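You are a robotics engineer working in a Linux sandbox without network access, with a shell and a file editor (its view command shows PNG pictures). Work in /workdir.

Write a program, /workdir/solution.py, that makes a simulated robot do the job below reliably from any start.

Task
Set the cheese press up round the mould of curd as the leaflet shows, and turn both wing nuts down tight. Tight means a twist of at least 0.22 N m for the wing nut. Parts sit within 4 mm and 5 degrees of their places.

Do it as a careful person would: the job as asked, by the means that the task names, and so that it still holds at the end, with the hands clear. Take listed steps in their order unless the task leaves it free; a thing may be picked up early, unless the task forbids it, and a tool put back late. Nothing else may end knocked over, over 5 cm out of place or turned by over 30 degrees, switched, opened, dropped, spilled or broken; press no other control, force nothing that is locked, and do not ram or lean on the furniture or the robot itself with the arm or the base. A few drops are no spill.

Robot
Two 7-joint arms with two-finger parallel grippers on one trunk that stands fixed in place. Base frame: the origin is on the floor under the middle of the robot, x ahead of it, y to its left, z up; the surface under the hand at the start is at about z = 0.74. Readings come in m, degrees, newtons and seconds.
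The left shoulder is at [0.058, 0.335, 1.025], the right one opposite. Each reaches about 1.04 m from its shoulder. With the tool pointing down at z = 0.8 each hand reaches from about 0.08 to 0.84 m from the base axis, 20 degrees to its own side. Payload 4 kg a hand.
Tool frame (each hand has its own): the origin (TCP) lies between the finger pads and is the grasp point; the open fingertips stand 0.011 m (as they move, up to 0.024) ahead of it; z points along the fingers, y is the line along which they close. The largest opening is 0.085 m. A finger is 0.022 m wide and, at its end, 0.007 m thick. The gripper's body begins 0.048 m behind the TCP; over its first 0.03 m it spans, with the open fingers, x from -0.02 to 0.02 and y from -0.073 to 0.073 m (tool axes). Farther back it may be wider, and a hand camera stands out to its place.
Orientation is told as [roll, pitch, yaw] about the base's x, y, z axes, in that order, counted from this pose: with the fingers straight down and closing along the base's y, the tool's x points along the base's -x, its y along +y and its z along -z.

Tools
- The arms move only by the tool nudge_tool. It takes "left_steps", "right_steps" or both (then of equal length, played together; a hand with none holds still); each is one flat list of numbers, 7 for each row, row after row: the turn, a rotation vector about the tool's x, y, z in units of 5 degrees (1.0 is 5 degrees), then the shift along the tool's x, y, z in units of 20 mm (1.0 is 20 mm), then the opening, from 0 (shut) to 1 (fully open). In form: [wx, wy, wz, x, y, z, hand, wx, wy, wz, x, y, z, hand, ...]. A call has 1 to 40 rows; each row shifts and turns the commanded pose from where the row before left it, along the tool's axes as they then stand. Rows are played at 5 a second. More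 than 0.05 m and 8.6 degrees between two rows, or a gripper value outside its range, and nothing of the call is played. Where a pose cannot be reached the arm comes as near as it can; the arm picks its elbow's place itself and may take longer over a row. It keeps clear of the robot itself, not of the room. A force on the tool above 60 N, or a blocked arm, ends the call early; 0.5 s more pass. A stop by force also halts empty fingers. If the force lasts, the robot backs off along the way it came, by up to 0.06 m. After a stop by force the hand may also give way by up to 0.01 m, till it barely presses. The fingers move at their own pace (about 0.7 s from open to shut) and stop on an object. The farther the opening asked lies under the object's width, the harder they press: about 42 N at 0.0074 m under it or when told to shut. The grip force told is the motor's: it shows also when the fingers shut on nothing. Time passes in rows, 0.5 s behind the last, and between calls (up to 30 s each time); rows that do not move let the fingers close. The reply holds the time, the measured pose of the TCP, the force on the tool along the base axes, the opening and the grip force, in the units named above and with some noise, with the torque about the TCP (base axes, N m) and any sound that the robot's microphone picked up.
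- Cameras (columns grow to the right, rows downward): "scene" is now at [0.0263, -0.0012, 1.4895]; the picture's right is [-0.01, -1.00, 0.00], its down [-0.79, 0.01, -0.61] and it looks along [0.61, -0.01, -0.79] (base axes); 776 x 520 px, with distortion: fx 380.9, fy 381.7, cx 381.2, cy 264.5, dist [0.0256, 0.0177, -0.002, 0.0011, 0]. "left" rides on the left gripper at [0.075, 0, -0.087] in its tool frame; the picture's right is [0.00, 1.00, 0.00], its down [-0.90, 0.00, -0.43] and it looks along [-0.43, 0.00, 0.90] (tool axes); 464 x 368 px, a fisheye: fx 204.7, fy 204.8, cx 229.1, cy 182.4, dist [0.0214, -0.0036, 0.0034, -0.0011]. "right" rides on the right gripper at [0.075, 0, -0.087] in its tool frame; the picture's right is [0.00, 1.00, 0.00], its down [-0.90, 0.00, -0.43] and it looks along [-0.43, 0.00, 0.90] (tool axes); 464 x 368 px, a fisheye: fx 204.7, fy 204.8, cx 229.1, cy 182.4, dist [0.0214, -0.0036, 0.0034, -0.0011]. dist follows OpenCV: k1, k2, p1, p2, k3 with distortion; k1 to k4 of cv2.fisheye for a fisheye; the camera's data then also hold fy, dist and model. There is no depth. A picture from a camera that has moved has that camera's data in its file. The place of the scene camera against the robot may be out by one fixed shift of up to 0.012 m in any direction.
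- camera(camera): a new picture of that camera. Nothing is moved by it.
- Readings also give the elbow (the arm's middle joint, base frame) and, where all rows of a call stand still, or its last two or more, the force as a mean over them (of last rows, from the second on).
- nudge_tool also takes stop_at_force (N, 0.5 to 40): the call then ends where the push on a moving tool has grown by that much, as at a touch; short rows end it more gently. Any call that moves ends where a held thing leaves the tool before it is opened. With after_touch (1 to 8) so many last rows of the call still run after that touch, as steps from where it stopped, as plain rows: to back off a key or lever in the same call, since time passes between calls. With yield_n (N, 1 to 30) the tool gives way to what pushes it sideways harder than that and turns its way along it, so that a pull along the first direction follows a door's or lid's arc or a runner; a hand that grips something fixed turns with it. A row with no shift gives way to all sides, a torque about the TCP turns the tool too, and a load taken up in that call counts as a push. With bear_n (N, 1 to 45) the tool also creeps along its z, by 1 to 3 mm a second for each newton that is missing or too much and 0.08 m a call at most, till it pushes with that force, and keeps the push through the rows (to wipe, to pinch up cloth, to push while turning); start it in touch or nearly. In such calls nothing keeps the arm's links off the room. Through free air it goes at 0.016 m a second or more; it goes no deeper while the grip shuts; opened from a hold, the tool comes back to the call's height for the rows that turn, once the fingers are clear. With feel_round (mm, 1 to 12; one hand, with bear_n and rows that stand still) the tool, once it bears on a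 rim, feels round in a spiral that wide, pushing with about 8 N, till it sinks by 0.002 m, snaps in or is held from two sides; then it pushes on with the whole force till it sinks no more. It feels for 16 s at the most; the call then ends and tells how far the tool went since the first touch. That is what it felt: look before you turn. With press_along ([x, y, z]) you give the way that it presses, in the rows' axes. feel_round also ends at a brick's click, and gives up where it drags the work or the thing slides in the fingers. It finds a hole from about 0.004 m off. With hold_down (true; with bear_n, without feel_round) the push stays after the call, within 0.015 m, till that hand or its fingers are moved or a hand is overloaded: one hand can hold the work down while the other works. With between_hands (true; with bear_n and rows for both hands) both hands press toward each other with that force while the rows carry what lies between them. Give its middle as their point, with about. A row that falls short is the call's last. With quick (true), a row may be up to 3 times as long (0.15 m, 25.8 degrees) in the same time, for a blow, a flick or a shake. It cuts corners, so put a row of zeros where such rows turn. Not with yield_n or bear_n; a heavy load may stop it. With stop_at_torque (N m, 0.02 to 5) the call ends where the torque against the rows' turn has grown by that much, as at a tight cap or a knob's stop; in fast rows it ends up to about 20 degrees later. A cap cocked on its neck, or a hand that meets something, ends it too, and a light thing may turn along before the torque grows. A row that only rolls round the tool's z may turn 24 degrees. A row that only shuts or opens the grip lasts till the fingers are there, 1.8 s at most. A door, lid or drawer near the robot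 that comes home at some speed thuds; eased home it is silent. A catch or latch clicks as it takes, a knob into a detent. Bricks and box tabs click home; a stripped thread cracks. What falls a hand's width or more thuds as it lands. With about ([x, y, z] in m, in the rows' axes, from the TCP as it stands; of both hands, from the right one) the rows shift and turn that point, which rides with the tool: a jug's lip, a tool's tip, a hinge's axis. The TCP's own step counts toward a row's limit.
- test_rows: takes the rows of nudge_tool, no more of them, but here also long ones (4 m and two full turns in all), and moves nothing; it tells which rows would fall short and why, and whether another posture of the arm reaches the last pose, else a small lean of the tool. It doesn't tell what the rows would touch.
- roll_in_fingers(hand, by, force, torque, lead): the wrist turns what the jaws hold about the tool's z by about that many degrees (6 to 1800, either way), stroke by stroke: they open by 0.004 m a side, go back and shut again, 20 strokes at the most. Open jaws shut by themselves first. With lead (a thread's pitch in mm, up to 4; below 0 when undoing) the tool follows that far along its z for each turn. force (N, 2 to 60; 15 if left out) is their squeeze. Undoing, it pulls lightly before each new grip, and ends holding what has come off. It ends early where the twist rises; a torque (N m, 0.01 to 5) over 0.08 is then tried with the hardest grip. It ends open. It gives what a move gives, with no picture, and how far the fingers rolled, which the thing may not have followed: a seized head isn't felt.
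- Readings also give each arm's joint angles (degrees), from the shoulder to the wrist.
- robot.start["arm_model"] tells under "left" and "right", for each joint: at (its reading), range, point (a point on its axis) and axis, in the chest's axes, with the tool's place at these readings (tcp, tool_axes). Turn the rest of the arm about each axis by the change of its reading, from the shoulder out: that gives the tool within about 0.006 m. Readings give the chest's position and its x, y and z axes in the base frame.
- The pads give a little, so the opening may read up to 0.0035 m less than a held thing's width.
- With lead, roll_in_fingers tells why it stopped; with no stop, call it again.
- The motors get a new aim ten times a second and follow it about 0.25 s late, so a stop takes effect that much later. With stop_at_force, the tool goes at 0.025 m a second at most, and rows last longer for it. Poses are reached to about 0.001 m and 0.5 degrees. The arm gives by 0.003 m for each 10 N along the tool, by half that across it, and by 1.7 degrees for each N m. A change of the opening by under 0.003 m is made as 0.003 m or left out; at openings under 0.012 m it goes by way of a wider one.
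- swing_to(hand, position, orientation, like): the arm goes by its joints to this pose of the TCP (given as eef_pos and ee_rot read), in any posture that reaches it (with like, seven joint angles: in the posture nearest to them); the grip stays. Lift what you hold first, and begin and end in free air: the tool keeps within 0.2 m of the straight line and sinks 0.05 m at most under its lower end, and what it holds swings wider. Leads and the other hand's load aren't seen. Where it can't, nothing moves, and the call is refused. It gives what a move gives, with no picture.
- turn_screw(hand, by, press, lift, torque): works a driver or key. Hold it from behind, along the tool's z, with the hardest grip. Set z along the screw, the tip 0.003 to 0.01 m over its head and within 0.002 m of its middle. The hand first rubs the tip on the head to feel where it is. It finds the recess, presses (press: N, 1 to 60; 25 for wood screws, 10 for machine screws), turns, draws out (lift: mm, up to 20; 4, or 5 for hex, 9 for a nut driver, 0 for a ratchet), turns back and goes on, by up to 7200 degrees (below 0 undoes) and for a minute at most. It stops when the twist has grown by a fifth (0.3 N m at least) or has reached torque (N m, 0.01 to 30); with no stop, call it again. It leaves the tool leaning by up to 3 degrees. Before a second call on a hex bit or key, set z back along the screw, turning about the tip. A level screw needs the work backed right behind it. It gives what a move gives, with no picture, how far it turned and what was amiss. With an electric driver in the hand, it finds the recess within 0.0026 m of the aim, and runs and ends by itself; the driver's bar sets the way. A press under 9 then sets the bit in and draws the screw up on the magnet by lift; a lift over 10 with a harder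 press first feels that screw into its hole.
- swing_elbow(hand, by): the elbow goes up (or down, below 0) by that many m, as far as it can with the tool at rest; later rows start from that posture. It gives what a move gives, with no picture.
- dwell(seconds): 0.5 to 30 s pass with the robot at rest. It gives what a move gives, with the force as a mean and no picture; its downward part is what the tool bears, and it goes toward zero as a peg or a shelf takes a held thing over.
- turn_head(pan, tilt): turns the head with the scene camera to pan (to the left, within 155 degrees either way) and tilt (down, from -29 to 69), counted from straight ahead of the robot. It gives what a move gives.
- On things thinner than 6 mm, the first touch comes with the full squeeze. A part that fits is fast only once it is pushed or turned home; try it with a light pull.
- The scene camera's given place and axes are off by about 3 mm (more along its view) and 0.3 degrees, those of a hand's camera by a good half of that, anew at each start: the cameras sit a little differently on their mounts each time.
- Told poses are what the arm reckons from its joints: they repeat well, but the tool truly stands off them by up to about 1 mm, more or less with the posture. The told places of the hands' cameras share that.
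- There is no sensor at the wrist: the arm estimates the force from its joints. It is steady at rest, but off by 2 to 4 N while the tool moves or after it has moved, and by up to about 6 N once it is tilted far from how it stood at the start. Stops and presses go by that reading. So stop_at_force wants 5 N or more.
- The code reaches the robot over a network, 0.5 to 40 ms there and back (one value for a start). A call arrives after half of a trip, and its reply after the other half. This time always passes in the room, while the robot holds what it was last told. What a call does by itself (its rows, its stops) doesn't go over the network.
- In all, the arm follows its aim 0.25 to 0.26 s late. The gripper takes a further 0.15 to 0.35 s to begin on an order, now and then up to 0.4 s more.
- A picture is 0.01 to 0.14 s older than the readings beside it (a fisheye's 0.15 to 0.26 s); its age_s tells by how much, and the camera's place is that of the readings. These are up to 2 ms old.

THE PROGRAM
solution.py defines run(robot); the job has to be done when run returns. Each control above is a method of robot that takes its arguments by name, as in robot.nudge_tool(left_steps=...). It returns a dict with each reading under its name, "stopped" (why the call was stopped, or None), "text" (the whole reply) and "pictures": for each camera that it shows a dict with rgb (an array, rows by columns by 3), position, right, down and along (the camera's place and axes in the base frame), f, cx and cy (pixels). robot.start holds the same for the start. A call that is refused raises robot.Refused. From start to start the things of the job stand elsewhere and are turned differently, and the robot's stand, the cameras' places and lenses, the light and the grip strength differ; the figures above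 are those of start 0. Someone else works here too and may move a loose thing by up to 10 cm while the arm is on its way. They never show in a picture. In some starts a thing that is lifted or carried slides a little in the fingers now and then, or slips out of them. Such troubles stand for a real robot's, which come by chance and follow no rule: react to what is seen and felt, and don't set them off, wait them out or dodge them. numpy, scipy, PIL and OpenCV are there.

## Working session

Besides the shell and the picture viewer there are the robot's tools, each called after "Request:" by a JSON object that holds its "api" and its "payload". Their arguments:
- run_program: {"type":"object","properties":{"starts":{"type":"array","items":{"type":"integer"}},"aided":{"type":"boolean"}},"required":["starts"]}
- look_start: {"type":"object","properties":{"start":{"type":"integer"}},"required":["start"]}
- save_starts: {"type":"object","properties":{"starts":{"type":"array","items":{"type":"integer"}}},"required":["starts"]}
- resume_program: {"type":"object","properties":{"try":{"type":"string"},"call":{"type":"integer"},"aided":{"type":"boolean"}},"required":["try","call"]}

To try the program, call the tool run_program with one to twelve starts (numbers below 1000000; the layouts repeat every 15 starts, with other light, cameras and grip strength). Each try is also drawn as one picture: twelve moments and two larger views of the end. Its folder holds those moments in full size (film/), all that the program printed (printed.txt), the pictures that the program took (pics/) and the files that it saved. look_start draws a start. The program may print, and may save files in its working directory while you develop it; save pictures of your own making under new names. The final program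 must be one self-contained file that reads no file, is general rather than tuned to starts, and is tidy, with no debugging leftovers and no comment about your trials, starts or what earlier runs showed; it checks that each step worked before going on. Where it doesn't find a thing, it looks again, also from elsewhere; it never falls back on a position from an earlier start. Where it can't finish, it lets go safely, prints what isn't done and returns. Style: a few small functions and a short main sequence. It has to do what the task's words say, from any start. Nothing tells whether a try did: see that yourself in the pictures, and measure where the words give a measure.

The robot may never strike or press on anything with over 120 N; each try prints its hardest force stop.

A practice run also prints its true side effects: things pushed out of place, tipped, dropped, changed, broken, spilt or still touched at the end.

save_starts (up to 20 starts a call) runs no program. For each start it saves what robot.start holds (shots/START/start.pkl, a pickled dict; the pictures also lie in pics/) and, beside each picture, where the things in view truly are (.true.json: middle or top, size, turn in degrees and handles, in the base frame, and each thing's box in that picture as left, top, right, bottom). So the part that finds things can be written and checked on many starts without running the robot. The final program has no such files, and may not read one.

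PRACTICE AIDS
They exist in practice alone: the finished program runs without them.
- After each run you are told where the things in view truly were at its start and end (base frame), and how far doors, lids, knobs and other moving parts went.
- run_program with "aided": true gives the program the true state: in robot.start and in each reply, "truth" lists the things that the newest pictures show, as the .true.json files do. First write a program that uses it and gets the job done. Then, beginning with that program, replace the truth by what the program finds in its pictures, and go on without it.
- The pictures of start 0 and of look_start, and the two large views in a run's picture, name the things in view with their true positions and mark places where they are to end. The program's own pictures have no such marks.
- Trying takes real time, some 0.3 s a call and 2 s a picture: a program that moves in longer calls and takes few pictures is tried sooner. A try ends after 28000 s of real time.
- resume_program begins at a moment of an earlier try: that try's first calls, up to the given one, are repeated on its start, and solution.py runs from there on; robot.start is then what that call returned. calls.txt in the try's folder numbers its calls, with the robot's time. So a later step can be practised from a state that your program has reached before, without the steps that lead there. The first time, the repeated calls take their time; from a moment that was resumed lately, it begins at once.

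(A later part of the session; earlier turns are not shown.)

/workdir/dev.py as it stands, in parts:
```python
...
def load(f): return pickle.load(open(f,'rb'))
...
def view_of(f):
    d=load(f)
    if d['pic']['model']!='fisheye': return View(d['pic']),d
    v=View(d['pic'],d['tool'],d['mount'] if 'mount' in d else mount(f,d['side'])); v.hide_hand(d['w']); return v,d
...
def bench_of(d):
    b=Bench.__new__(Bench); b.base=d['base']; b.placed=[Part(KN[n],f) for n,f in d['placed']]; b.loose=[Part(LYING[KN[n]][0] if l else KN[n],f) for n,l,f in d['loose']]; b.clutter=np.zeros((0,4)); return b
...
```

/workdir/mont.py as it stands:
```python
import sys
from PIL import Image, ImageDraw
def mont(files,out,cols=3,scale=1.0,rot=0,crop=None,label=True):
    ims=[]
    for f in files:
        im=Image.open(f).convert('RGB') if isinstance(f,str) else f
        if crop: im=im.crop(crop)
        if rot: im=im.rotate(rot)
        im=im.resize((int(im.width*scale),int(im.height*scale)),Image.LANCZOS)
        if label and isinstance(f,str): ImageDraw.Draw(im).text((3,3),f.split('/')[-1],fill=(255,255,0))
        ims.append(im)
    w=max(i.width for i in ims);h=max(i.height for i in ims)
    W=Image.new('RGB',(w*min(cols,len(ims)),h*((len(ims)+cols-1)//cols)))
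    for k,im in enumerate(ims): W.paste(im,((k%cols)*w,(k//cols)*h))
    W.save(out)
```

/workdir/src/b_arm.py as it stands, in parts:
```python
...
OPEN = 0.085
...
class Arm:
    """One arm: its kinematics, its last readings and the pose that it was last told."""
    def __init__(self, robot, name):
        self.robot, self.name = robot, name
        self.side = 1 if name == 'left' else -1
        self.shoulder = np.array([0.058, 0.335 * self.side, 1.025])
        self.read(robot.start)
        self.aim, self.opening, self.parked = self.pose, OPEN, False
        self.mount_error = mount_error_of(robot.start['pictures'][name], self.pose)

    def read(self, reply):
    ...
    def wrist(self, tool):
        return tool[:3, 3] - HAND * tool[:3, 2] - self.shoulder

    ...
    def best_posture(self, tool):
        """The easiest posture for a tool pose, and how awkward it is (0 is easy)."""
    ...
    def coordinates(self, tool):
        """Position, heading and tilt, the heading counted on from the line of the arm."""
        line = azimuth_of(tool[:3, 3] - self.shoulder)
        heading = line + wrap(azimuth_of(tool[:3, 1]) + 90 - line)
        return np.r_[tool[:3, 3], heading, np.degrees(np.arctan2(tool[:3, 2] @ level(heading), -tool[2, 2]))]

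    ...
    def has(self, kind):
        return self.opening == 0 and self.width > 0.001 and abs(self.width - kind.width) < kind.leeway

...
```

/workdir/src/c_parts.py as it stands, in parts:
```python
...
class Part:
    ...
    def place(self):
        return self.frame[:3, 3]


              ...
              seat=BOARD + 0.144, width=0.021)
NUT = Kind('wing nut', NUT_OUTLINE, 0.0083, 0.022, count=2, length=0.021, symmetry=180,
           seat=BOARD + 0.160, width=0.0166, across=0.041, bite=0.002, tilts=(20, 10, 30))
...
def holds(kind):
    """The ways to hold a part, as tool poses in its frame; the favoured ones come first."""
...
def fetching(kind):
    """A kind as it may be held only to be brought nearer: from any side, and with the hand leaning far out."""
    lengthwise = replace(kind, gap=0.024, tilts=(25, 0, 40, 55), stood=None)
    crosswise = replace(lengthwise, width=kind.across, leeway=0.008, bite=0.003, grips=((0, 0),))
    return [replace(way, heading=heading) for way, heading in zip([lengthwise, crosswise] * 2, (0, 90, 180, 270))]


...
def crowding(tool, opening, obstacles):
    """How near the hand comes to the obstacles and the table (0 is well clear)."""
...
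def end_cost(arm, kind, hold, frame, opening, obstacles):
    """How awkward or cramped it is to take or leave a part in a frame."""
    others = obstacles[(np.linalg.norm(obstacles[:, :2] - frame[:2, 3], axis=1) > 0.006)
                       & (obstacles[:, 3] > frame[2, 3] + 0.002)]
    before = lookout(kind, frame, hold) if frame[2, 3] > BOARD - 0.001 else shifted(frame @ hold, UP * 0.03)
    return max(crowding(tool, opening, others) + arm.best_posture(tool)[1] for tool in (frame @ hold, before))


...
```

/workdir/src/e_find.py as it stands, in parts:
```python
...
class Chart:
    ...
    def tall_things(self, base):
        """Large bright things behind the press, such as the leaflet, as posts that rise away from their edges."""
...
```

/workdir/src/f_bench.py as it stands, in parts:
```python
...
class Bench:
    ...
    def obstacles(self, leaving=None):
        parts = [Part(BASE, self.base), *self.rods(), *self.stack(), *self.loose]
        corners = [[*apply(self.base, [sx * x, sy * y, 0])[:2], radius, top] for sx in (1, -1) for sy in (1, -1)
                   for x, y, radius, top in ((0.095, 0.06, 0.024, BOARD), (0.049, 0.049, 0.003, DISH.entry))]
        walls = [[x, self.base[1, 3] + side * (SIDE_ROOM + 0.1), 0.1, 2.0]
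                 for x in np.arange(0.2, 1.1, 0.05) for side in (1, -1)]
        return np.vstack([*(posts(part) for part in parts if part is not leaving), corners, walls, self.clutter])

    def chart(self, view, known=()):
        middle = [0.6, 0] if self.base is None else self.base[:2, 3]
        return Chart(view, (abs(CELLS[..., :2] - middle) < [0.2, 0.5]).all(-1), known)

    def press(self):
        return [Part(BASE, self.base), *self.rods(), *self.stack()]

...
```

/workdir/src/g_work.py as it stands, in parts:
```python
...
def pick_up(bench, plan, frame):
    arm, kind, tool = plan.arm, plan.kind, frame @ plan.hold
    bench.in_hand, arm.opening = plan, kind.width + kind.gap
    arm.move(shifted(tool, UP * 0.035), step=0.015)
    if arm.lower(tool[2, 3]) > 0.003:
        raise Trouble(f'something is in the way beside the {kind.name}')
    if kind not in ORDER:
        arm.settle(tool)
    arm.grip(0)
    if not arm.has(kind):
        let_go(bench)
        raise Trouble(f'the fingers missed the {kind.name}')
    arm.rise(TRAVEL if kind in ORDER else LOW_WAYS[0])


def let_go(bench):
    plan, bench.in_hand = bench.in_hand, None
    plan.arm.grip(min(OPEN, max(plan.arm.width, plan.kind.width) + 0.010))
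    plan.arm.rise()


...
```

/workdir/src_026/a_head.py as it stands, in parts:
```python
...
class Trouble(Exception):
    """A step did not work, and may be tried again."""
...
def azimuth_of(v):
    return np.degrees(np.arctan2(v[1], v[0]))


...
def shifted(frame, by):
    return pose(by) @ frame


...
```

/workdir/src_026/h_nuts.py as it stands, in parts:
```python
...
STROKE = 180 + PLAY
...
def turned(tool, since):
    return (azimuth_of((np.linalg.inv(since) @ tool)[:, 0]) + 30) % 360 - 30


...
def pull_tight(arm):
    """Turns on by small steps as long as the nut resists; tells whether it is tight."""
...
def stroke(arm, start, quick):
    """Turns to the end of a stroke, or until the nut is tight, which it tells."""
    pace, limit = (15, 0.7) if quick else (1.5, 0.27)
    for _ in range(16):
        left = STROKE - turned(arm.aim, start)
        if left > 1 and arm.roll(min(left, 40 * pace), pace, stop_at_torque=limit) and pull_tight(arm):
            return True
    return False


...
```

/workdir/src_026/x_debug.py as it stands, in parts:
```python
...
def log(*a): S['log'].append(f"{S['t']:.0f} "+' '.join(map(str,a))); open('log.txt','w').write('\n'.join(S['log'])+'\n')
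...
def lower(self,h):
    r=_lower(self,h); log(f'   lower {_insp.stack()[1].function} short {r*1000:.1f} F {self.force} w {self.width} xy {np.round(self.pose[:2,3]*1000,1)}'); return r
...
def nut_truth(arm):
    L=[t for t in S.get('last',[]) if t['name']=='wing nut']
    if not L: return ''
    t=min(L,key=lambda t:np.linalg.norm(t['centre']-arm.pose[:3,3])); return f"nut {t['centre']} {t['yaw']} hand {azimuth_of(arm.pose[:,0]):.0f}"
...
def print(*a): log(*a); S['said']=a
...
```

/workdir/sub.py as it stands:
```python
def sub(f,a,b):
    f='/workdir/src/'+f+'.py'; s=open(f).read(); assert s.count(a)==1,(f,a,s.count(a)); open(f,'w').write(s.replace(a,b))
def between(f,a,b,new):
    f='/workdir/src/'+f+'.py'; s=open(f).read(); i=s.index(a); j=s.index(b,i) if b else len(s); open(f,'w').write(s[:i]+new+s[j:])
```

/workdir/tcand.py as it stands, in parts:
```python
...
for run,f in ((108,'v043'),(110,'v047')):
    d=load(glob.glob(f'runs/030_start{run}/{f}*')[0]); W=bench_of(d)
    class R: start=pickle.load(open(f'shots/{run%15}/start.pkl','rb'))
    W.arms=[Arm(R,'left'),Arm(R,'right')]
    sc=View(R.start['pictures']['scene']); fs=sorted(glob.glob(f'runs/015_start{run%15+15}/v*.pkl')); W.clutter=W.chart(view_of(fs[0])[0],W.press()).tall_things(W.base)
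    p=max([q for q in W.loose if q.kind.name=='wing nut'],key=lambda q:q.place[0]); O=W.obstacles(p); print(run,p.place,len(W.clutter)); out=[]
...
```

```bash
cd /workdir && python3 -c "
from PIL import Image
fs=['547_left','631_right','715_right','778_left','883_right']
W=Image.new('RGB',(464*3,368*2))
for i,f in enumerate(fs): W.paste(Image.open(f'runs/029_start105/pics/{f}.png'),(464*(i%3),368*(i//3)))
W.save('pics/b105.png')"; sed -n 715,900p runs/029_start105/calls.txt | awk '{printf "%s %s %s;", $1,$2,substr($4,1,2)}'; grep -n -E "turn|twist|stroke False" runs/030_start105/log.txt | cut -c1-150
```

```text
715 1304.2 sw;716 1304.9 nu;717 1307.7 sw;718 1310.3 sw;719 1311.2 nu;720 1312.4 dw;721 1312.4 ca;722 1313.2 nu;723 1314.7 nu;724 1315.8 nu;725 1316.5 nu;726 1317.2 nu;727 1317.9 nu;728 1319.4 nu;729 1320.7 nu;730 1326.6 nu;731 1328.1 nu;732 1331.8 nu;733 1332.5 nu;734 1333.2 nu;735 1333.9 nu;736 1334.6 nu;737 1335.9 nu;738 1344.5 nu;739 1353.0 nu;740 1363.9 nu;741 1364.6 nu;742 1365.7 dw;743 1366.8 nu;744 1368.0 dw;745 1368.8 nu;746 1370.0 nu;747 1371.5 nu;748 1372.5 dw;749 1373.7 nu;750 1374.8 dw;751 1375.7 nu;752 1376.8 nu;753 1385.2 nu;754 1386.9 nu;755 1391.0 nu;756 1391.7 nu;757 1392.4 nu;758 1393.1 nu;759 1393.8 nu;760 1395.1 nu;761 1403.6 nu;762 1412.1 nu;763 1420.6 nu;764 1427.3 nu;765 1429.0 nu;766 1433.1 nu;767 1433.8 nu;768 1434.5 nu;769 1435.2 nu;770 1435.9 nu;771 1437.2 nu;772 1447.3 nu;773 1456.2 nu;774 1457.9 nu;775 1459.7 nu;776 1460.4 nu;777 1461.5 dw;778 1462.6 nu;779 1463.7 dw;780 1464.6 nu;781 1465.7 nu;782 1467.2 nu;783 1468.3 dw;784 1469.4 nu;785 1470.5 dw;786 1471.4 nu;787 1472.5 nu;788 1474.6 nu;789 1475.8 nu;790 1477.1 nu;791 1477.8 nu;792 1478.9 dw;793 1480.0 nu;794 1481.1 dw;795 1482.0 nu;796 1483.1 nu;797 1484.8 nu;798 1485.9 dw;799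 1487.0 nu;800 1488.1 dw;801 1489.0 nu;802 1490.2 nu;803 1491.8 nu;804 1493.0 dw;805 1494.0 nu;806 1495.2 dw;807 1496.1 nu;808 1497.2 nu;809 1500.1 nu;810 1501.2 dw;811 1503.1 nu;812 1504.2 dw;813 1505.3 nu;814 1506.4 nu;815 1507.1 nu;816 1509.7 sw;817 1511.8 sw;818 1512.5 nu;819 1515.4 sw;820 1518.1 sw;821 1519.0 nu;822 1520.1 dw;823 1520.1 ca;824 1520.9 nu;825 1522.3 nu;826 1523.4 nu;827 1524.1 nu;828 1524.8 nu;829 1525.5 nu;830 1527.0 nu;831 1528.3 nu;832 1534.6 nu;833 1536.2 nu;834 1540.0 nu;835 1540.7 nu;836 1541.4 nu;837 1542.1 nu;838 1542.8 nu;839 1544.1 nu;840 1550.4 nu;841 1551.9 nu;842 1553.1 nu;843 1554.2 dw;844 1555.3 nu;845 1556.4 dw;846 1557.5 nu;847 1558.8 nu;848 1559.5 nu;849 1561.6 sw;850 1564.1 sw;851 1567.8 sw;852 1568.5 nu;174:810 turn left lean 0
176:825    lower turn_nut short 0.1 F [ 1.5 -0.1  1.3] w 0.0551 xy [610.9  87.5]
187:939 turned True 1715
188:939 turn right lean 0
190:961    lower turn_nut short 1.0 F [ 0.6 -0.1  1.5] w 0.0549 xy [610.  -90.5]
201:1080 turned True 1743
202:1080 turn right lean 0
204:1094    lower turn_nut short 0.5 F [0.  0.5 2.7] w 0.0551 xy [610.1 -90.5]
205:1101    stroke False False 219 F [1.2 0.6 1. ] nut [0.609, -0.089, 0.935] -48.0 hand -86
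206:1142    twist 0.01 w 0.0221 nut [0.609, -0.089, 0.934] 159.0 hand -58
207:1149    twist -0.01 w 0.0221 nut [0.609, -0.089, 0.934] 159.0 hand -59
208:1157    stroke False False 219 F [-0.6  1.5  1. ] nut [0.609, -0.089, 0.934] 133.0 hand -85
209:1202    stroke False False 219 F [-0.9  0.6  0.7] nut [0.609, -0.089, 0.933] -46.0 hand -85
210:1244    stroke False False 219 F [-1.8  2.1  1. ] nut [0.609, -0.089, 0.933] 133.0 hand -86
212:1294    twist 0.97 w 0.0237 nut [0.608, -0.089, 0.932] -42.0 hand -83
213:1294    stroke False True 217 F [-0.2  0.7  0.2] nut [0.608, -0.089, 0.932] -42.0 hand -83
214:1297 turned False 718
215:1297 turn left lean 0
217:1320    lower turn_nut short -0.1 F [ 1.  -1.4  1.7] w 0.0549 xy [612.7  87.3]
218:1327    stroke False False 219 F [ 1.1 -0.2 -1.4] nut [0.61, 0.087, 0.935] 77.0 hand -135
219:1370    stroke False False 219 F [ 0.1 -1.1 -0.4] nut [0.61, 0.087, 0.934] -96.0 hand -135
220:1399    twist 0.06 w 0.0221 nut [0.61, 0.087, 0.934] -150.0 hand -8
221:1406    twist 0.08 w 0.0221 nut [0.61, 0.087, 0.934] -151.0 hand -10
222:1432    stroke False False 219 F [-1.9 -1.5  1.4] nut [0.61, 0.087, 0.933] 81.0 hand -135
224:1468    twist 0.58 w 0.0237 nut [0.611, 0.087, 0.933] 0.0 hand -41
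225:1468    stroke False True 125 F [ 1.2  0.5 -1.1] nut [0.611, 0.087, 0.933] 0.0 hand -41
226:1471 turned False 448
227:1471 turn right lean 0
229:1491    lower turn_nut short 0.4 F [-1.6  1.4  2.7] w 0.0549 xy [608.4 -90.2]
231:1503    twist 0.31 w 0.0231 nut [0.608, -0.088, 0.932] -43.0 hand -84
232:1510    twist 0.63 w 0.0216 nut [0.608, -0.088, 0.932] -43.0 hand -85
233:1510    stroke False True 219 F [-0.2  1.9  0.8] nut [0.608, -0.088, 0.932] -43.0 hand -85
234:1513 turned False 1
```

View /workdir/pics/b105.png

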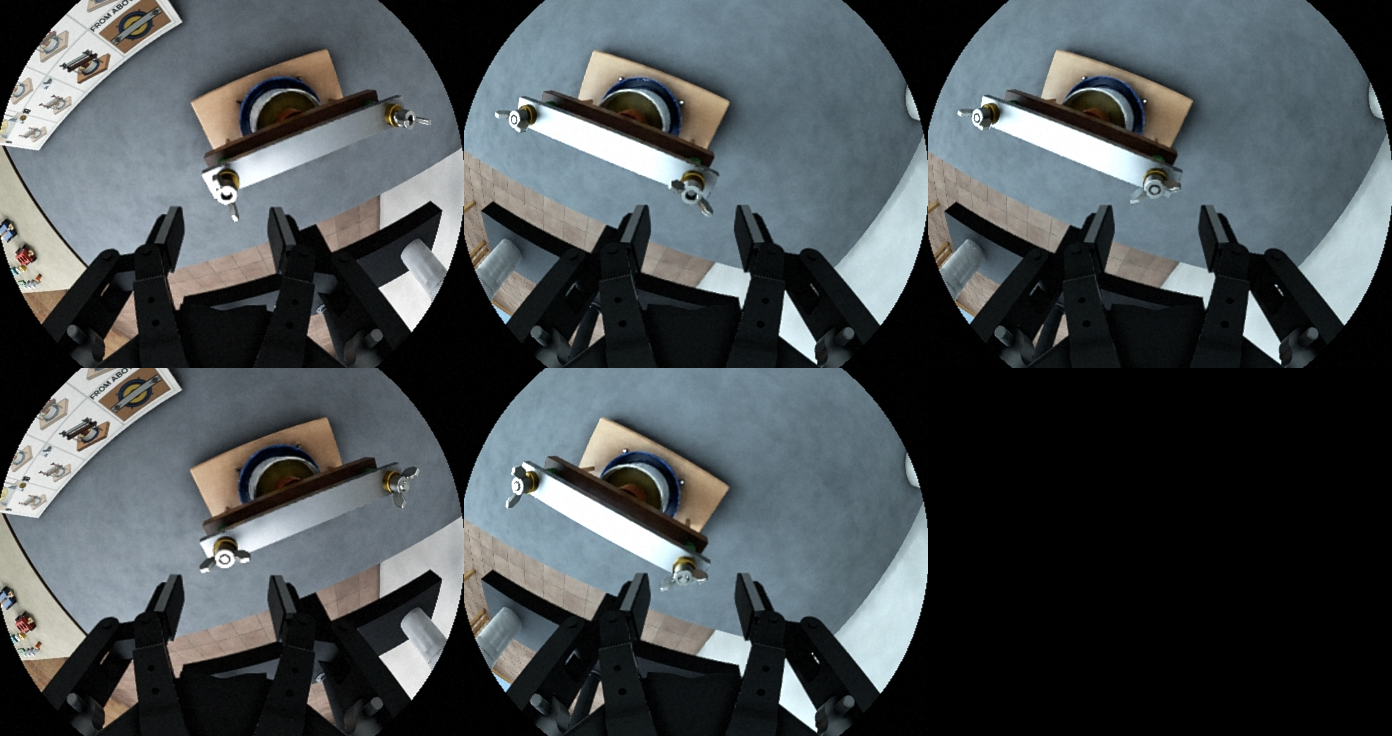

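```bash
cd /workdir && for d in runs/02[1-9]* runs/03*; do if [ -f $d/log.txt ] && grep -q twist $d/log.txt; then echo -n "${d#runs/}: "; grep -E "twist|turned False" $d/log.txt | awk '{if($2=="twist") printf "%s(%s) ", $3,$10; else printf "| "}'; echo; fi; done
```

```text
022_start11: 0.79(151.0) | 0.05(46.0) 0.03(44.0) -0.05(84.0) 0.11(83.0) 0.00(58.0) 0.06(58.0) 0.09(58.0) 0.59(58.0) | 1.03(151.0) | 
022_start12: 0.04(-3.0) 0.04(-4.0) 0.05(-88.0) 0.05(-89.0) 0.29(139.0) 0.03(139.0) 0.38(138.0) 0.27(138.0) 0.97(138.0) | 0.10(-19.0) 0.03(-20.0) 0.08(-25.0) 0.11(-25.0) 0.06(-27.0) 0.06(-28.0) 0.04(118.0) -0.01(118.0) 0.06(104.0) 0.05(103.0) 0.05(57.0) 0.04(56.0) 0.08(25.0) -0.01(25.0) 0.04(-32.0) 1.00(-33.0) | 0.08(137.0) 0.25(137.0) 0.82(137.0) | 
022_start14: 0.44(6.0) | 0.07(80.0) -0.01(76.0) 0.28(76.0) 0.58(76.0) | 0.03(6.0) 0.59(6.0) | 
022_start2: 0.03(-29.0) 0.04(-30.0) 0.90(175.0) | 0.12(-17.0) 0.10(-19.0) 1.07(-120.0) | 0.90(175.0) | 
022_start3: -0.03(129.0) 0.14(128.0) 0.22(128.0) 0.10(126.0) 0.32(-25.0) 0.69(-25.0) | 0.08(-95.0) 0.00(-103.0) 0.09(146.0) -0.01(146.0) 0.06(144.0) 0.05(143.0) 0.80(61.0) | 0.85(-25.0) | 
022_start38: 0.02(-139.0) 0.01(-139.0) 0.01(-54.0) 0.00(-54.0) 0.02(45.0) 0.00(45.0) 0.04(39.0) 0.07(39.0) 0.07(36.0) 0.05(36.0) 0.04(36.0) 0.08(36.0) 0.07(36.0) 0.23(30.0) 0.04(30.0) 0.25(30.0) 0.59(30.0) | 0.08(-117.0) 0.07(-119.0) 0.05(-120.0) 0.07(-122.0) 0.00(-105.0) 0.01(-105.0) 0.10(148.0) -0.01(148.0) 0.15(146.0) 0.13(144.0) 0.12(142.0) 0.19(135.0) 0.00(135.0) 0.10(101.0) 0.10(95.0) 0.09(95.0) 0.10(93.0) 0.16(89.0) 0.35(86.0) 0.15(86.0) 0.52(86.0) | 0.35(30.0) 0.02(30.0) 0.19(29.0) 1.04(29.0) | 
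022_start46: 0.01(-52.0) -0.03(-52.0) 0.00(-52.0) 0.01(-52.0) 0.02(133.0) -0.08(131.0) 0.03(-48.0) 0.09(-49.0) 0.34(-166.0) 0.50(-166.0) | 0.16(70.0) 0.00(70.0) 0.55(63.0) | 0.44(-166.0) | 
022_start52: 0.12(107.0) -0.03(107.0) 0.13(105.0) 0.12(98.0) 0.27(96.0) 0.67(96.0) | 0.06(-23.0) 0.07(-24.0) 0.09(-26.0) 0.10(-27.0) 0.07(-63.0) 0.08(-64.0) 0.11(108.0) 0.10(102.0) 0.70(88.0) | 0.03(96.0) 0.48(96.0) | 
026_start10: 0.02(84.0) 0.02(84.0) 0.02(77.0) 0.03(76.0) 0.01(53.0) 0.02(52.0) 0.04(34.0) 0.02(33.0) 0.00(-51.0) 0.00(-51.0) 0.00(128.0) 0.01(128.0) 0.04(-33.0) 0.04(-35.0) 0.06(120.0) 0.08(118.0) 0.07(92.0) 0.07(90.0) 0.08(45.0) -0.01(45.0) 0.04(37.0) 0.05(37.0) 1.03(37.0) | 0.10(147.0) 0.07(146.0) 0.07(141.0) 0.00(134.0) 0.06(133.0) 0.09(132.0) 0.00(108.0) 0.01(108.0) 0.06(105.0) 0.07(103.0) -0.01(74.0) -0.01(74.0) 0.00(121.0) 0.11(121.0) 0.11(115.0) 0.10(114.0) -0.01(90.0) 0.18(90.0) 0.35(90.0) 0.78(90.0) | 0.94(37.0) | 
026_start13: 0.02(80.0) 0.02(78.0) -0.04(-14.0) 0.03(-14.0) 0.08(-171.0) 0.06(-171.0) 0.03(81.0) 0.04(80.0) 0.04(66.0) 0.03(65.0) 0.04(55.0) 0.05(52.0) 0.04(41.0) 0.04(40.0) 0.05(1.0) 0.04(0.0) 0.05(-20.0) 0.06(-22.0) 0.07(-148.0) 0.07(-149.0) 0.08(-168.0) 0.07(-170.0) 0.07(173.0) 0.26(173.0) 0.50(173.0) | 0.05(12.0) 0.05(11.0) 0.08(-117.0) 0.08(-119.0) 0.11(64.0) 0.01(64.0) 0.84(61.0) | 0.95(172.0) | 
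026_start28: 0.36(180.0) 0.61(180.0) | 0.07(27.0) 0.06(26.0) 0.00(-105.0) 0.00(-105.0) 0.09(-162.0) -0.01(-162.0) 0.09(164.0) 0.09(164.0) 0.09(152.0) 0.08(150.0) 0.08(105.0) 0.08(103.0) 0.13(85.0) 0.09(84.0) -0.01(75.0) -0.01(75.0) 0.01(75.0) 0.04(75.0) 0.08(75.0) 0.10(73.0) 0.28(61.0) 0.48(61.0) | 0.90(180.0) | 
026_start29: 0.00(8.0) 0.01(8.0) 0.03(-173.0) 0.05(-175.0) 0.05(-176.0) 0.05(-179.0) 0.54(156.0) | 0.05(-104.0) 0.07(-105.0) 0.09(-96.0) 0.09(-98.0) 0.09(-103.0) 0.12(-104.0) 0.12(-145.0) -0.10(-147.0) -0.01(-155.0) 0.02(-155.0) 0.10(-156.0) -0.01(-164.0) 0.86(179.0) | 0.29(156.0) 0.61(156.0) | 
026_start3: 0.01(115.0) 0.00(113.0) 0.02(44.0) 0.01(41.0) 0.01(-33.0) 0.00(-33.0) 0.00(-37.0) -0.01(-37.0) 0.00(-51.0) -0.01(-51.0) 0.04(-110.0) 0.14(-110.0) 0.01(-112.0) -0.02(-170.0) 0.09(-170.0) 0.00(125.0) -0.01(125.0) 0.04(11.0) 0.04(8.0) 0.44(160.0) | 0.08(116.0) 0.08(116.0) 0.10(106.0) 0.00(98.0) 0.00(61.0) 0.60(61.0) | -0.01(160.0) 0.00(160.0) 1.03(160.0) | 
026_start30: 0.03(129.0) 0.02(127.0) 0.64(-56.0) | 0.00(79.0) -0.01(79.0) 0.27(179.0) 0.07(177.0) 0.18(76.0) 0.01(76.0) 0.01(3.0) 0.72(3.0) | 0.51(-56.0) | 
026_start31: 0.00(131.0) 0.01(131.0) 0.02(126.0) 0.02(125.0) 0.07(-151.0) 0.03(-151.0) 0.86(77.0) | 0.15(2.0) 0.58(2.0) | 0.86(76.0) | 
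026_start32: 0.98(178.0) | 0.06(-120.0) 0.05(-122.0) 0.09(112.0) 0.08(109.0) 0.14(-30.0) 0.09(-32.0) 0.08(-37.0) 0.10(-38.0) 0.00(-49.0) 0.10(-51.0) 0.11(-99.0) 0.03(-101.0) 0.22(-102.0) 0.07(-105.0) 0.43(-120.0) | 1.00(178.0) | 
026_start33: 1.08(-168.0) | 0.09(70.0) 0.10(69.0) 0.94(58.0) | 0.61(-168.0) | 
026_start4: 0.01(111.0) -0.02(111.0) 0.01(-97.0) 0.01(-97.0) 0.00(90.0) 0.03(90.0) 0.00(-51.0) -0.07(-52.0) 0.20(118.0) 0.09(116.0) 0.10(96.0) 0.02(96.0) 0.01(96.0) 0.03(96.0) 0.08(96.0) 0.11(95.0) -0.01(87.0) 0.00(87.0) 0.02(81.0) 0.01(81.0) 0.11(80.0) 0.18(79.0) 0.24(73.0) 0.01(73.0) 0.09(73.0) 0.18(69.0) 0.00(69.0) 0.16(68.0) 0.00(64.0) 0.03(62.0) 0.18(62.0) 0.70(62.0) | 0.06(14.0) 0.00(14.0) 0.05(-5.0) 0.05(-7.0) 0.08(-8.0) 0.12(-9.0) 0.09(-43.0) -0.01(-43.0) 0.09(-68.0) 0.14(-70.0) 0.08(-72.0) 0.00(-93.0) 0.07(-95.0) 0.01(79.0) -0.01(79.0) 0.15(76.0) 0.15(75.0) 0.08(73.0) 0.24(65.0) 0.01(65.0) 0.13(57.0) 0.03(57.0) 0.20(50.0) 0.02(51.0) -0.01(43.0) 0.00(43.0) 0.12(41.0) 0.12(39.0) 0.11(-38.0) 0.09(-44.0) 0.09(-48.0) 0.10(-50.0) 0.12(-52.0) 0.09(-53.0) 0.08(-56.0) 0.08(-58.0) 0.18(-65.0) 0.02(-65.0) 0.13(-72.0) 0.08(-73.0) 0.06(-77.0) 0.08(-79.0) 0.01(-92.0) 0.02(-92.0) 0.47(-149.0) | 0.07(62.0) 0.11(62.0) 0.46(62.0) | 
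026_start47: 0.06(-119.0) 0.05(-119.0) 0.06(-170.0) 0.05(-171.0) 0.05(129.0) 0.07(127.0) 0.06(123.0) 0.04(121.0) 0.05(116.0) 0.08(115.0) 0.12(91.0) 0.12(89.0) 0.11(88.0) 0.00(83.0) 0.02(72.0) 0.20(72.0) 0.69(72.0) | 0.12(116.0) 0.09(115.0) 0.00(106.0) 0.00(106.0) 0.08(104.0) 0.06(103.0) 0.97(83.0) | 0.61(72.0) | 
030_start105: 0.01(159.0) -0.01(159.0) 0.97(-42.0) | 0.06(-150.0) 0.08(-151.0) 0.58(0.0) | 0.31(-43.0) 0.63(-43.0) | 
030_start108: 0.00(74.0) 0.01(74.0) 0.94(74.0) | 0.04(121.0) 0.12(120.0) 0.00(74.0) 0.01(74.0) 0.09(47.0) 0.10(45.0) 0.07(41.0) 0.06(39.0) -0.01(27.0) 0.00(27.0) 0.23(19.0) 0.00(10.0) 0.08(-96.0) 0.07(-97.0) 0.13(-152.0) 0.12(-153.0) 0.09(167.0) 0.15(166.0) 0.12(164.0) 0.18(138.0) 0.10(137.0) 0.23(87.0) 0.40(87.0) | 0.85(74.0) | 
030_start110: -0.01(-56.0) 0.00(-56.0) 0.01(175.0) 0.03(174.0) 0.03(-92.0) 0.02(-93.0) 0.08(-65.0) 0.08(-67.0) 0.87(-83.0) | 0.05(79.0) 0.00(68.0) 0.09(-17.0) 0.08(-18.0) -0.01(111.0) 0.00(111.0) 0.06(107.0) 0.62(107.0) | 0.78(-83.0) | 
```

```bash
cd /workdir && cat > tcand2.py <<'E'
exec(open('dev.py').read())
import sys
for run,f in ((108,'v043'),(110,'v047')):
    d=load(glob.glob(f'runs/030_start{run}/{f}*')[0]); W=bench_of(d)
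    class R: start=pickle.load(open(f'shots/{run%15}/start.pkl','rb'))
    W.arms=[Arm(R,'left'),Arm(R,'right')]
    fs=sorted(glob.glob(f'runs/015_start{run%15+15}/v*.pkl')); W.clutter=W.chart(view_of(fs[0])[0],W.press()).tall_things(W.base)
    p=max([q for q in W.loose if q.kind.name=='wing nut'],key=lambda q:q.place[0]); O=W.obstacles(p); print(run,p.place,azimuth_of(p.frame[:,0]),W.base[:2,3],azimuth_of(W.base[:,0]))
    for dx in (0,0.004):
      out=[]; fr=shifted(p.frame,[dx,0,0])
      for a in W.arms:
       for k in fetching(p.kind):
        k=replace(k,tilts=tuple(range(0,60,4)))
        for h,l in holds(k):
            t=fr@h; c=end_cost(a,k,h,fr,k.width+k.gap,O); po=a.best_posture(t)[1]
            if c<120:
                co=a.coordinates(t)
                out.append((round(c),a.name,k.heading,f'h {co[3]:.0f} tilt {co[4]:.0f} posture {po:.0f} reach {np.linalg.norm(a.wrist(t)):.3f}'))
      print(' dx',dx)
      for o in sorted(out,key=lambda o:o[0])[:12]: print('  ',*o)
E
python3 tcand2.py; ls runs/030_start110/v04[6-9]* runs/030_start110/v05*
```

```text
108 [ 0.8399 -0.0417  0.74  ] -49.78811306764675 [0.6104 0.0003] 89.97382076601237
 dx 0
   0 left 0 h -50 tilt 36 posture 0 reach 0.703
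   0 left 0 h -50 tilt 40 posture 0 reach 0.688
   0 right 90 h 40 tilt 28 posture 0 reach 0.695
   0 right 90 h 40 tilt 32 posture 0 reach 0.677
   0 right 90 h 40 tilt 36 posture 0 reach 0.660
   0 right 90 h 40 tilt 40 posture 0 reach 0.644
   1 right 90 h 40 tilt 44 posture 1 reach 0.629
   1 right 90 h 40 tilt 48 posture 1 reach 0.615
   1 right 90 h 40 tilt 52 posture 1 reach 0.604
   2 left 0 h -50 tilt 44 posture 0 reach 0.674
   4 right 90 h 40 tilt 24 posture 3 reach 0.714
   4 right 90 h 40 tilt 56 posture 4 reach 0.594
 dx 0.004
   0 right 90 h 40 tilt 28 posture 0 reach 0.699
   0 right 90 h 40 tilt 32 posture 0 reach 0.681
   0 right 90 h 40 tilt 36 posture 0 reach 0.663
   0 right 90 h 40 tilt 40 posture 0 reach 0.647
   1 left 0 h -50 tilt 36 posture 1 reach 0.707
   1 left 0 h -50 tilt 40 posture 0 reach 0.691
   1 right 90 h 40 tilt 44 posture 1 reach 0.633
   1 right 90 h 40 tilt 48 posture 1 reach 0.619
   1 right 90 h 40 tilt 52 posture 1 reach 0.608
   3 left 0 h -50 tilt 44 posture 0 reach 0.678
   3 right 90 h 40 tilt 56 posture 3 reach 0.598
   6 right 90 h 40 tilt 24 posture 5 reach 0.718
110 [0.843  0.0183 0.74  ] -161.12675684192578 [ 0.7092 -0.0519] 89.86224970723177
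 dx 0
   13 left 90 h -71 tilt 44 posture 7 reach 0.721
   14 left 90 h -71 tilt 48 posture 3 reach 0.714
   27 left 90 h -71 tilt 52 posture 1 reach 0.709
   51 right 180 h 19 tilt 28 posture 1 reach 0.709
   73 left 90 h -71 tilt 40 posture 69 reach 0.728
   75 left 90 h -71 tilt 56 posture 0 reach 0.705
 dx 0.004
   13 left 90 h -71 tilt 48 posture 5 reach 0.718
   14 left 90 h -71 tilt 44 posture 9 reach 0.725
   28 left 90 h -71 tilt 52 posture 3 reach 0.713
   37 right 180 h 19 tilt 28 posture 2 reach 0.712
   79 left 90 h -71 tilt 56 posture 1 reach 0.709
   104 right 180 h 19 tilt 32 posture 0 reach 0.693
runs/030_start110/v046_collar_inspect.pkl
runs/030_start110/v047_nut_look_closely.pkl
runs/030_start110/v048_nut_look_closely.pkl
runs/030_start110/v049_nut_look_closely.pkl
runs/030_start110/v050_nut_look_closely.pkl
runs/030_start110/v051_nut_look_closely.pkl
runs/030_start110/v052_nut_look_closely.pkl
runs/030_start110/v053_nut_look_closely.pkl
runs/030_start110/v054_nut_look_closely.pkl
runs/030_start110/v055_nut_look_closely.pkl
runs/030_start110/v056_nut_look_closely.pkl
runs/030_start110/v057_nut_look_closely.pkl
runs/030_start110/v058_nut_look_closely.pkl
runs/030_start110/v059_nut_look_closely.pkl
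```

```bash
cd /workdir && cp -r src src_031 && cat > ed8.py <<'E'
from sub import *
sub('b_arm',"self.aim, self.opening, self.parked = self.pose, OPEN, False\n","self.aim, self.opening, self.parked, self.failed_grips = self.pose, OPEN, False, []\n")
sub('c_parts',"tilts=(25, 0, 40, 55), stood=None","tilts=(25, 35, 45, 0, 55), stood=None")
sub('c_parts','''    """How awkward or cramped it is to take or leave a part in a frame."""''','''    """How awkward or cramped it is to take or leave a part in a frame, and how often that has failed."""''')
sub('c_parts','''    return max(crowding(tool, opening, others) + arm.best_posture(tool)[1] for tool in (frame @ hold, before))''',
'''    failures = sum(np.linalg.norm((frame @ hold - tool) * [1, 1, 1, 5]) < 0.15 for tool in arm.failed_grips)
    return 12 * failures + max(crowding(tool, opening, others) + arm.best_posture(tool)[1]
                               for tool in (frame @ hold, before))''')
sub('g_work','''    if arm.lower(tool[2, 3]) > 0.003:
        raise Trouble(f'something''','''    if arm.lower(tool[2, 3]) > 0.003:
        arm.failed_grips.append(tool)
        raise Trouble(f'something''')
sub('g_work','''    if not arm.has(kind):
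        let_go(bench)
''','''    if not arm.has(kind):
        arm.failed_grips.append(tool)
        let_go(bench)
''')
sub('h_nuts','''        left = STROKE - turned(arm.aim, start)
        if left > 1 and arm.roll(min(left, 40 * pace), pace, stop_at_torque=limit) and pull_tight(arm):
            return True
''','''        left, before = STROKE - turned(arm.aim, start), arm.moment[2]
        if left < 1:
            break
        stopped = arm.roll(min(left, 40 * pace), pace, stop_at_torque=limit)
        if (stopped or arm.moment[2] - before > limit) and pull_tight(arm):
            return True
''')
E
python3 ed8.py && cat >> src/x_debug.py <<'E'
_roll=Arm.roll
def roll(self,d,step,**k):
    m=self.moment[2]; r=_roll(self,d,step,**k)
    if k and step<2: log(f'      roll {d:.0f} M {m:.2f} -> {self.moment[2]:.2f} {bool(r)}',nut_truth(self))
    return r
Arm.roll=roll
E
./build.sh x_lib x_debug && python3 tplan.py
```

```text
1436 ../solution.py
0 2 [0.61 0.  ] -90 ish l0/15 | uld r0/15 | isc l1/25 | ock r0/25 | bar r0/20 | ing r0/25 | ing l0/25 | bar r4/20 | lar r0/25 | lar l0/25 | nutL r4/-30 | nut r1/10 | nutL l4/-38 | nut l0/20 [('r', 0), ('l', 0)]
1 2 [0.61 0.  ] -90 ish l0/15 | uld r0/15 | isc l0/25 | ock r0/25 | bar l1/20 | ing r0/25 | ing l0/25 | bar r1/20 | lar r0/25 | lar l0/25 | nutL r3/-30 | nut r0/10 | nutL l4/-30 | nut l0/20 [('r', 0), ('l', 0)]
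2 2 [ 0.61 -0.05] -90 ish l0/15 | uld r0/15 | isc l0/25 | ock r0/25 | bar r0/20 | ing r0/25 | ing l0/25 | bar l0/20 | lar r0/25 | lar l1/25 | nutL r2/52 | nut r0/10 | nutL l1/-38 | nut l0/20 [('r', 0), ('l', 0)]
3 2 [0.61 0.  ] -90 ish l0/15 | uld r0/15 | isc l0/25 | ock r0/25 | bar l1/20 | ing r0/25 | ing l0/25 | bar r1/20 | lar r0/25 | lar l0/25 | nutL l7/35 | nutL l4/-30 | nut l1/20 | nutL l1/-0 | nutL l4/-30 | nut l1/20 [('r', 0), ('l', 0)]
4 2 [ 0.61 -0.05] -90 ish l0/15 | uld r0/15 | isc l0/25 | ock r0/25 | bar r0/20 | ing r0/25 | ing l0/25 | bar r0/20 | lar r0/25 | lar r0/25 | nutL r9/-30 | nut r0/20 | nutL l4/-38 | nut l0/20 [('r', 0), ('l', 0)]
5 2 [ 0.71 -0.05] -90 ish l0/15 | uld r0/15 | isc l0/25 | ock r0/25 | bar r6/20 | ing r0/25 | ing l0/25 | bar r1/20 | lar r0/25 | lar l0/25 | nutL r1/-0 | nutL r4/-30 | nut r1/10 | nutL l21/45 | nutL l4/-30 | nut l0/20 [('r', 3), ('l', 6)]
6 2 [ 0.51 -0.05] -90 ish l0/15 | uld r0/15 | isc l1/25 | ock r0/25 | bar r0/20 | ing r0/25 | ing l0/25 | bar r4/20 | lar l0/25 | lar r0/25 | nutL r4/-38 | nut r2/10 | nutL l14/-30 | nut l2/10 [('l', 0), ('l', 0)]
7 2 [ 0.56 -0.1 ] -90 ish l0/15 | uld r0/15 | isc l1/25 | ock r1/12 | bar r1/20 | ing r0/25 | ing l0/12 | bar r0/20 | lar r0/25 | lar l0/25 | nutL r7/-30 | nut r1/20 | nutL l2/-38 | nut l0/10 [('r', 0), ('l', 0)]
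8 2 [ 0.56 -0.1 ] -90 ish l0/15 | uld r0/15 | isc l0/25 | ock r0/12 | bar r0/20 | ing r1/12 | ing l0/25 | bar r1/20 | lar r0/25 | lar l0/25 | nutL r1/52 | nut r0/20 | nutL l4/-38 | nut l1/20 [('r', 0), ('l', 0)]
9 2 [0.66 0.1 ] -90 ish l0/15 | uld r0/28 | isc l0/25 | ock r0/25 | bar l1/10 | ing r0/25 | ing l0/25 | bar l0/20 | lar l0/25 | lar l0/25 | nutL r3/-38 | nut r0/20 | nutL l1/-0 | nutL l8/-30 | nut l0/10 [('l', 3), ('l', 0)]
10 2 [ 0.61 -0.05] -90 ish l0/15 | uld r0/15 | isc l0/25 | ock r0/25 | bar l0/20 | ing r0/25 | ing l0/25 | bar l0/20 | lar r0/25 | lar r0/25 | nutL r3/52 | nut r3/10 | nutL l4/-38 | nut l1/20 [('r', 0), ('l', 0)]
11 2 [0.56 0.  ] -90 ish l0/15 | uld r0/15 | isc l0/12 | ock l0/25 | bar r0/20 | ing r0/25 | ing l1/25 | bar r1/20 | lar r0/12 | lar l0/25 | nutL r4/-38 | nut r1/20 | nutL l5/-30 | nut l2/10 [('l', 0), ('l', 0)]
12 2 [0.71 0.05] -90 ish l0/15 | uld r0/15 | isc l0/25 | ock r0/25 | bar l1/20 | ing l0/25 | ing l0/25 | bar l1/30 | lar r0/25 | lar l0/25 | nutL r4/-38 | nut r1/20 | nutL l3/-30 | nut l1/10 [('r', 6), ('l', 3)]
13 2 [ 0.56 -0.1 ] -90 ish l0/15 | uld r0/15 | isc l1/25 | ock r0/25 | bar r0/20 | ing r0/25 | ing l0/25 | bar r1/20 | lar r0/25 | lar l0/25 | nutL r2/52 | nut r0/10 | nutL l10/-30 | nut l1/20 [('r', 0), ('l', 0)]
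14 2 [0.66 0.  ] -90 ish l0/15 | uld r0/15 | isc l0/25 | ock r0/25 | bar r0/20 | ing r0/25 | ing l0/25 | bar r0/20 | lar l0/25 | lar l0/25 | nutL l3/-30 | nut r0/20 | nutL l7/-30 | nut l0/20 [('r', 0), ('l', 0)]
```

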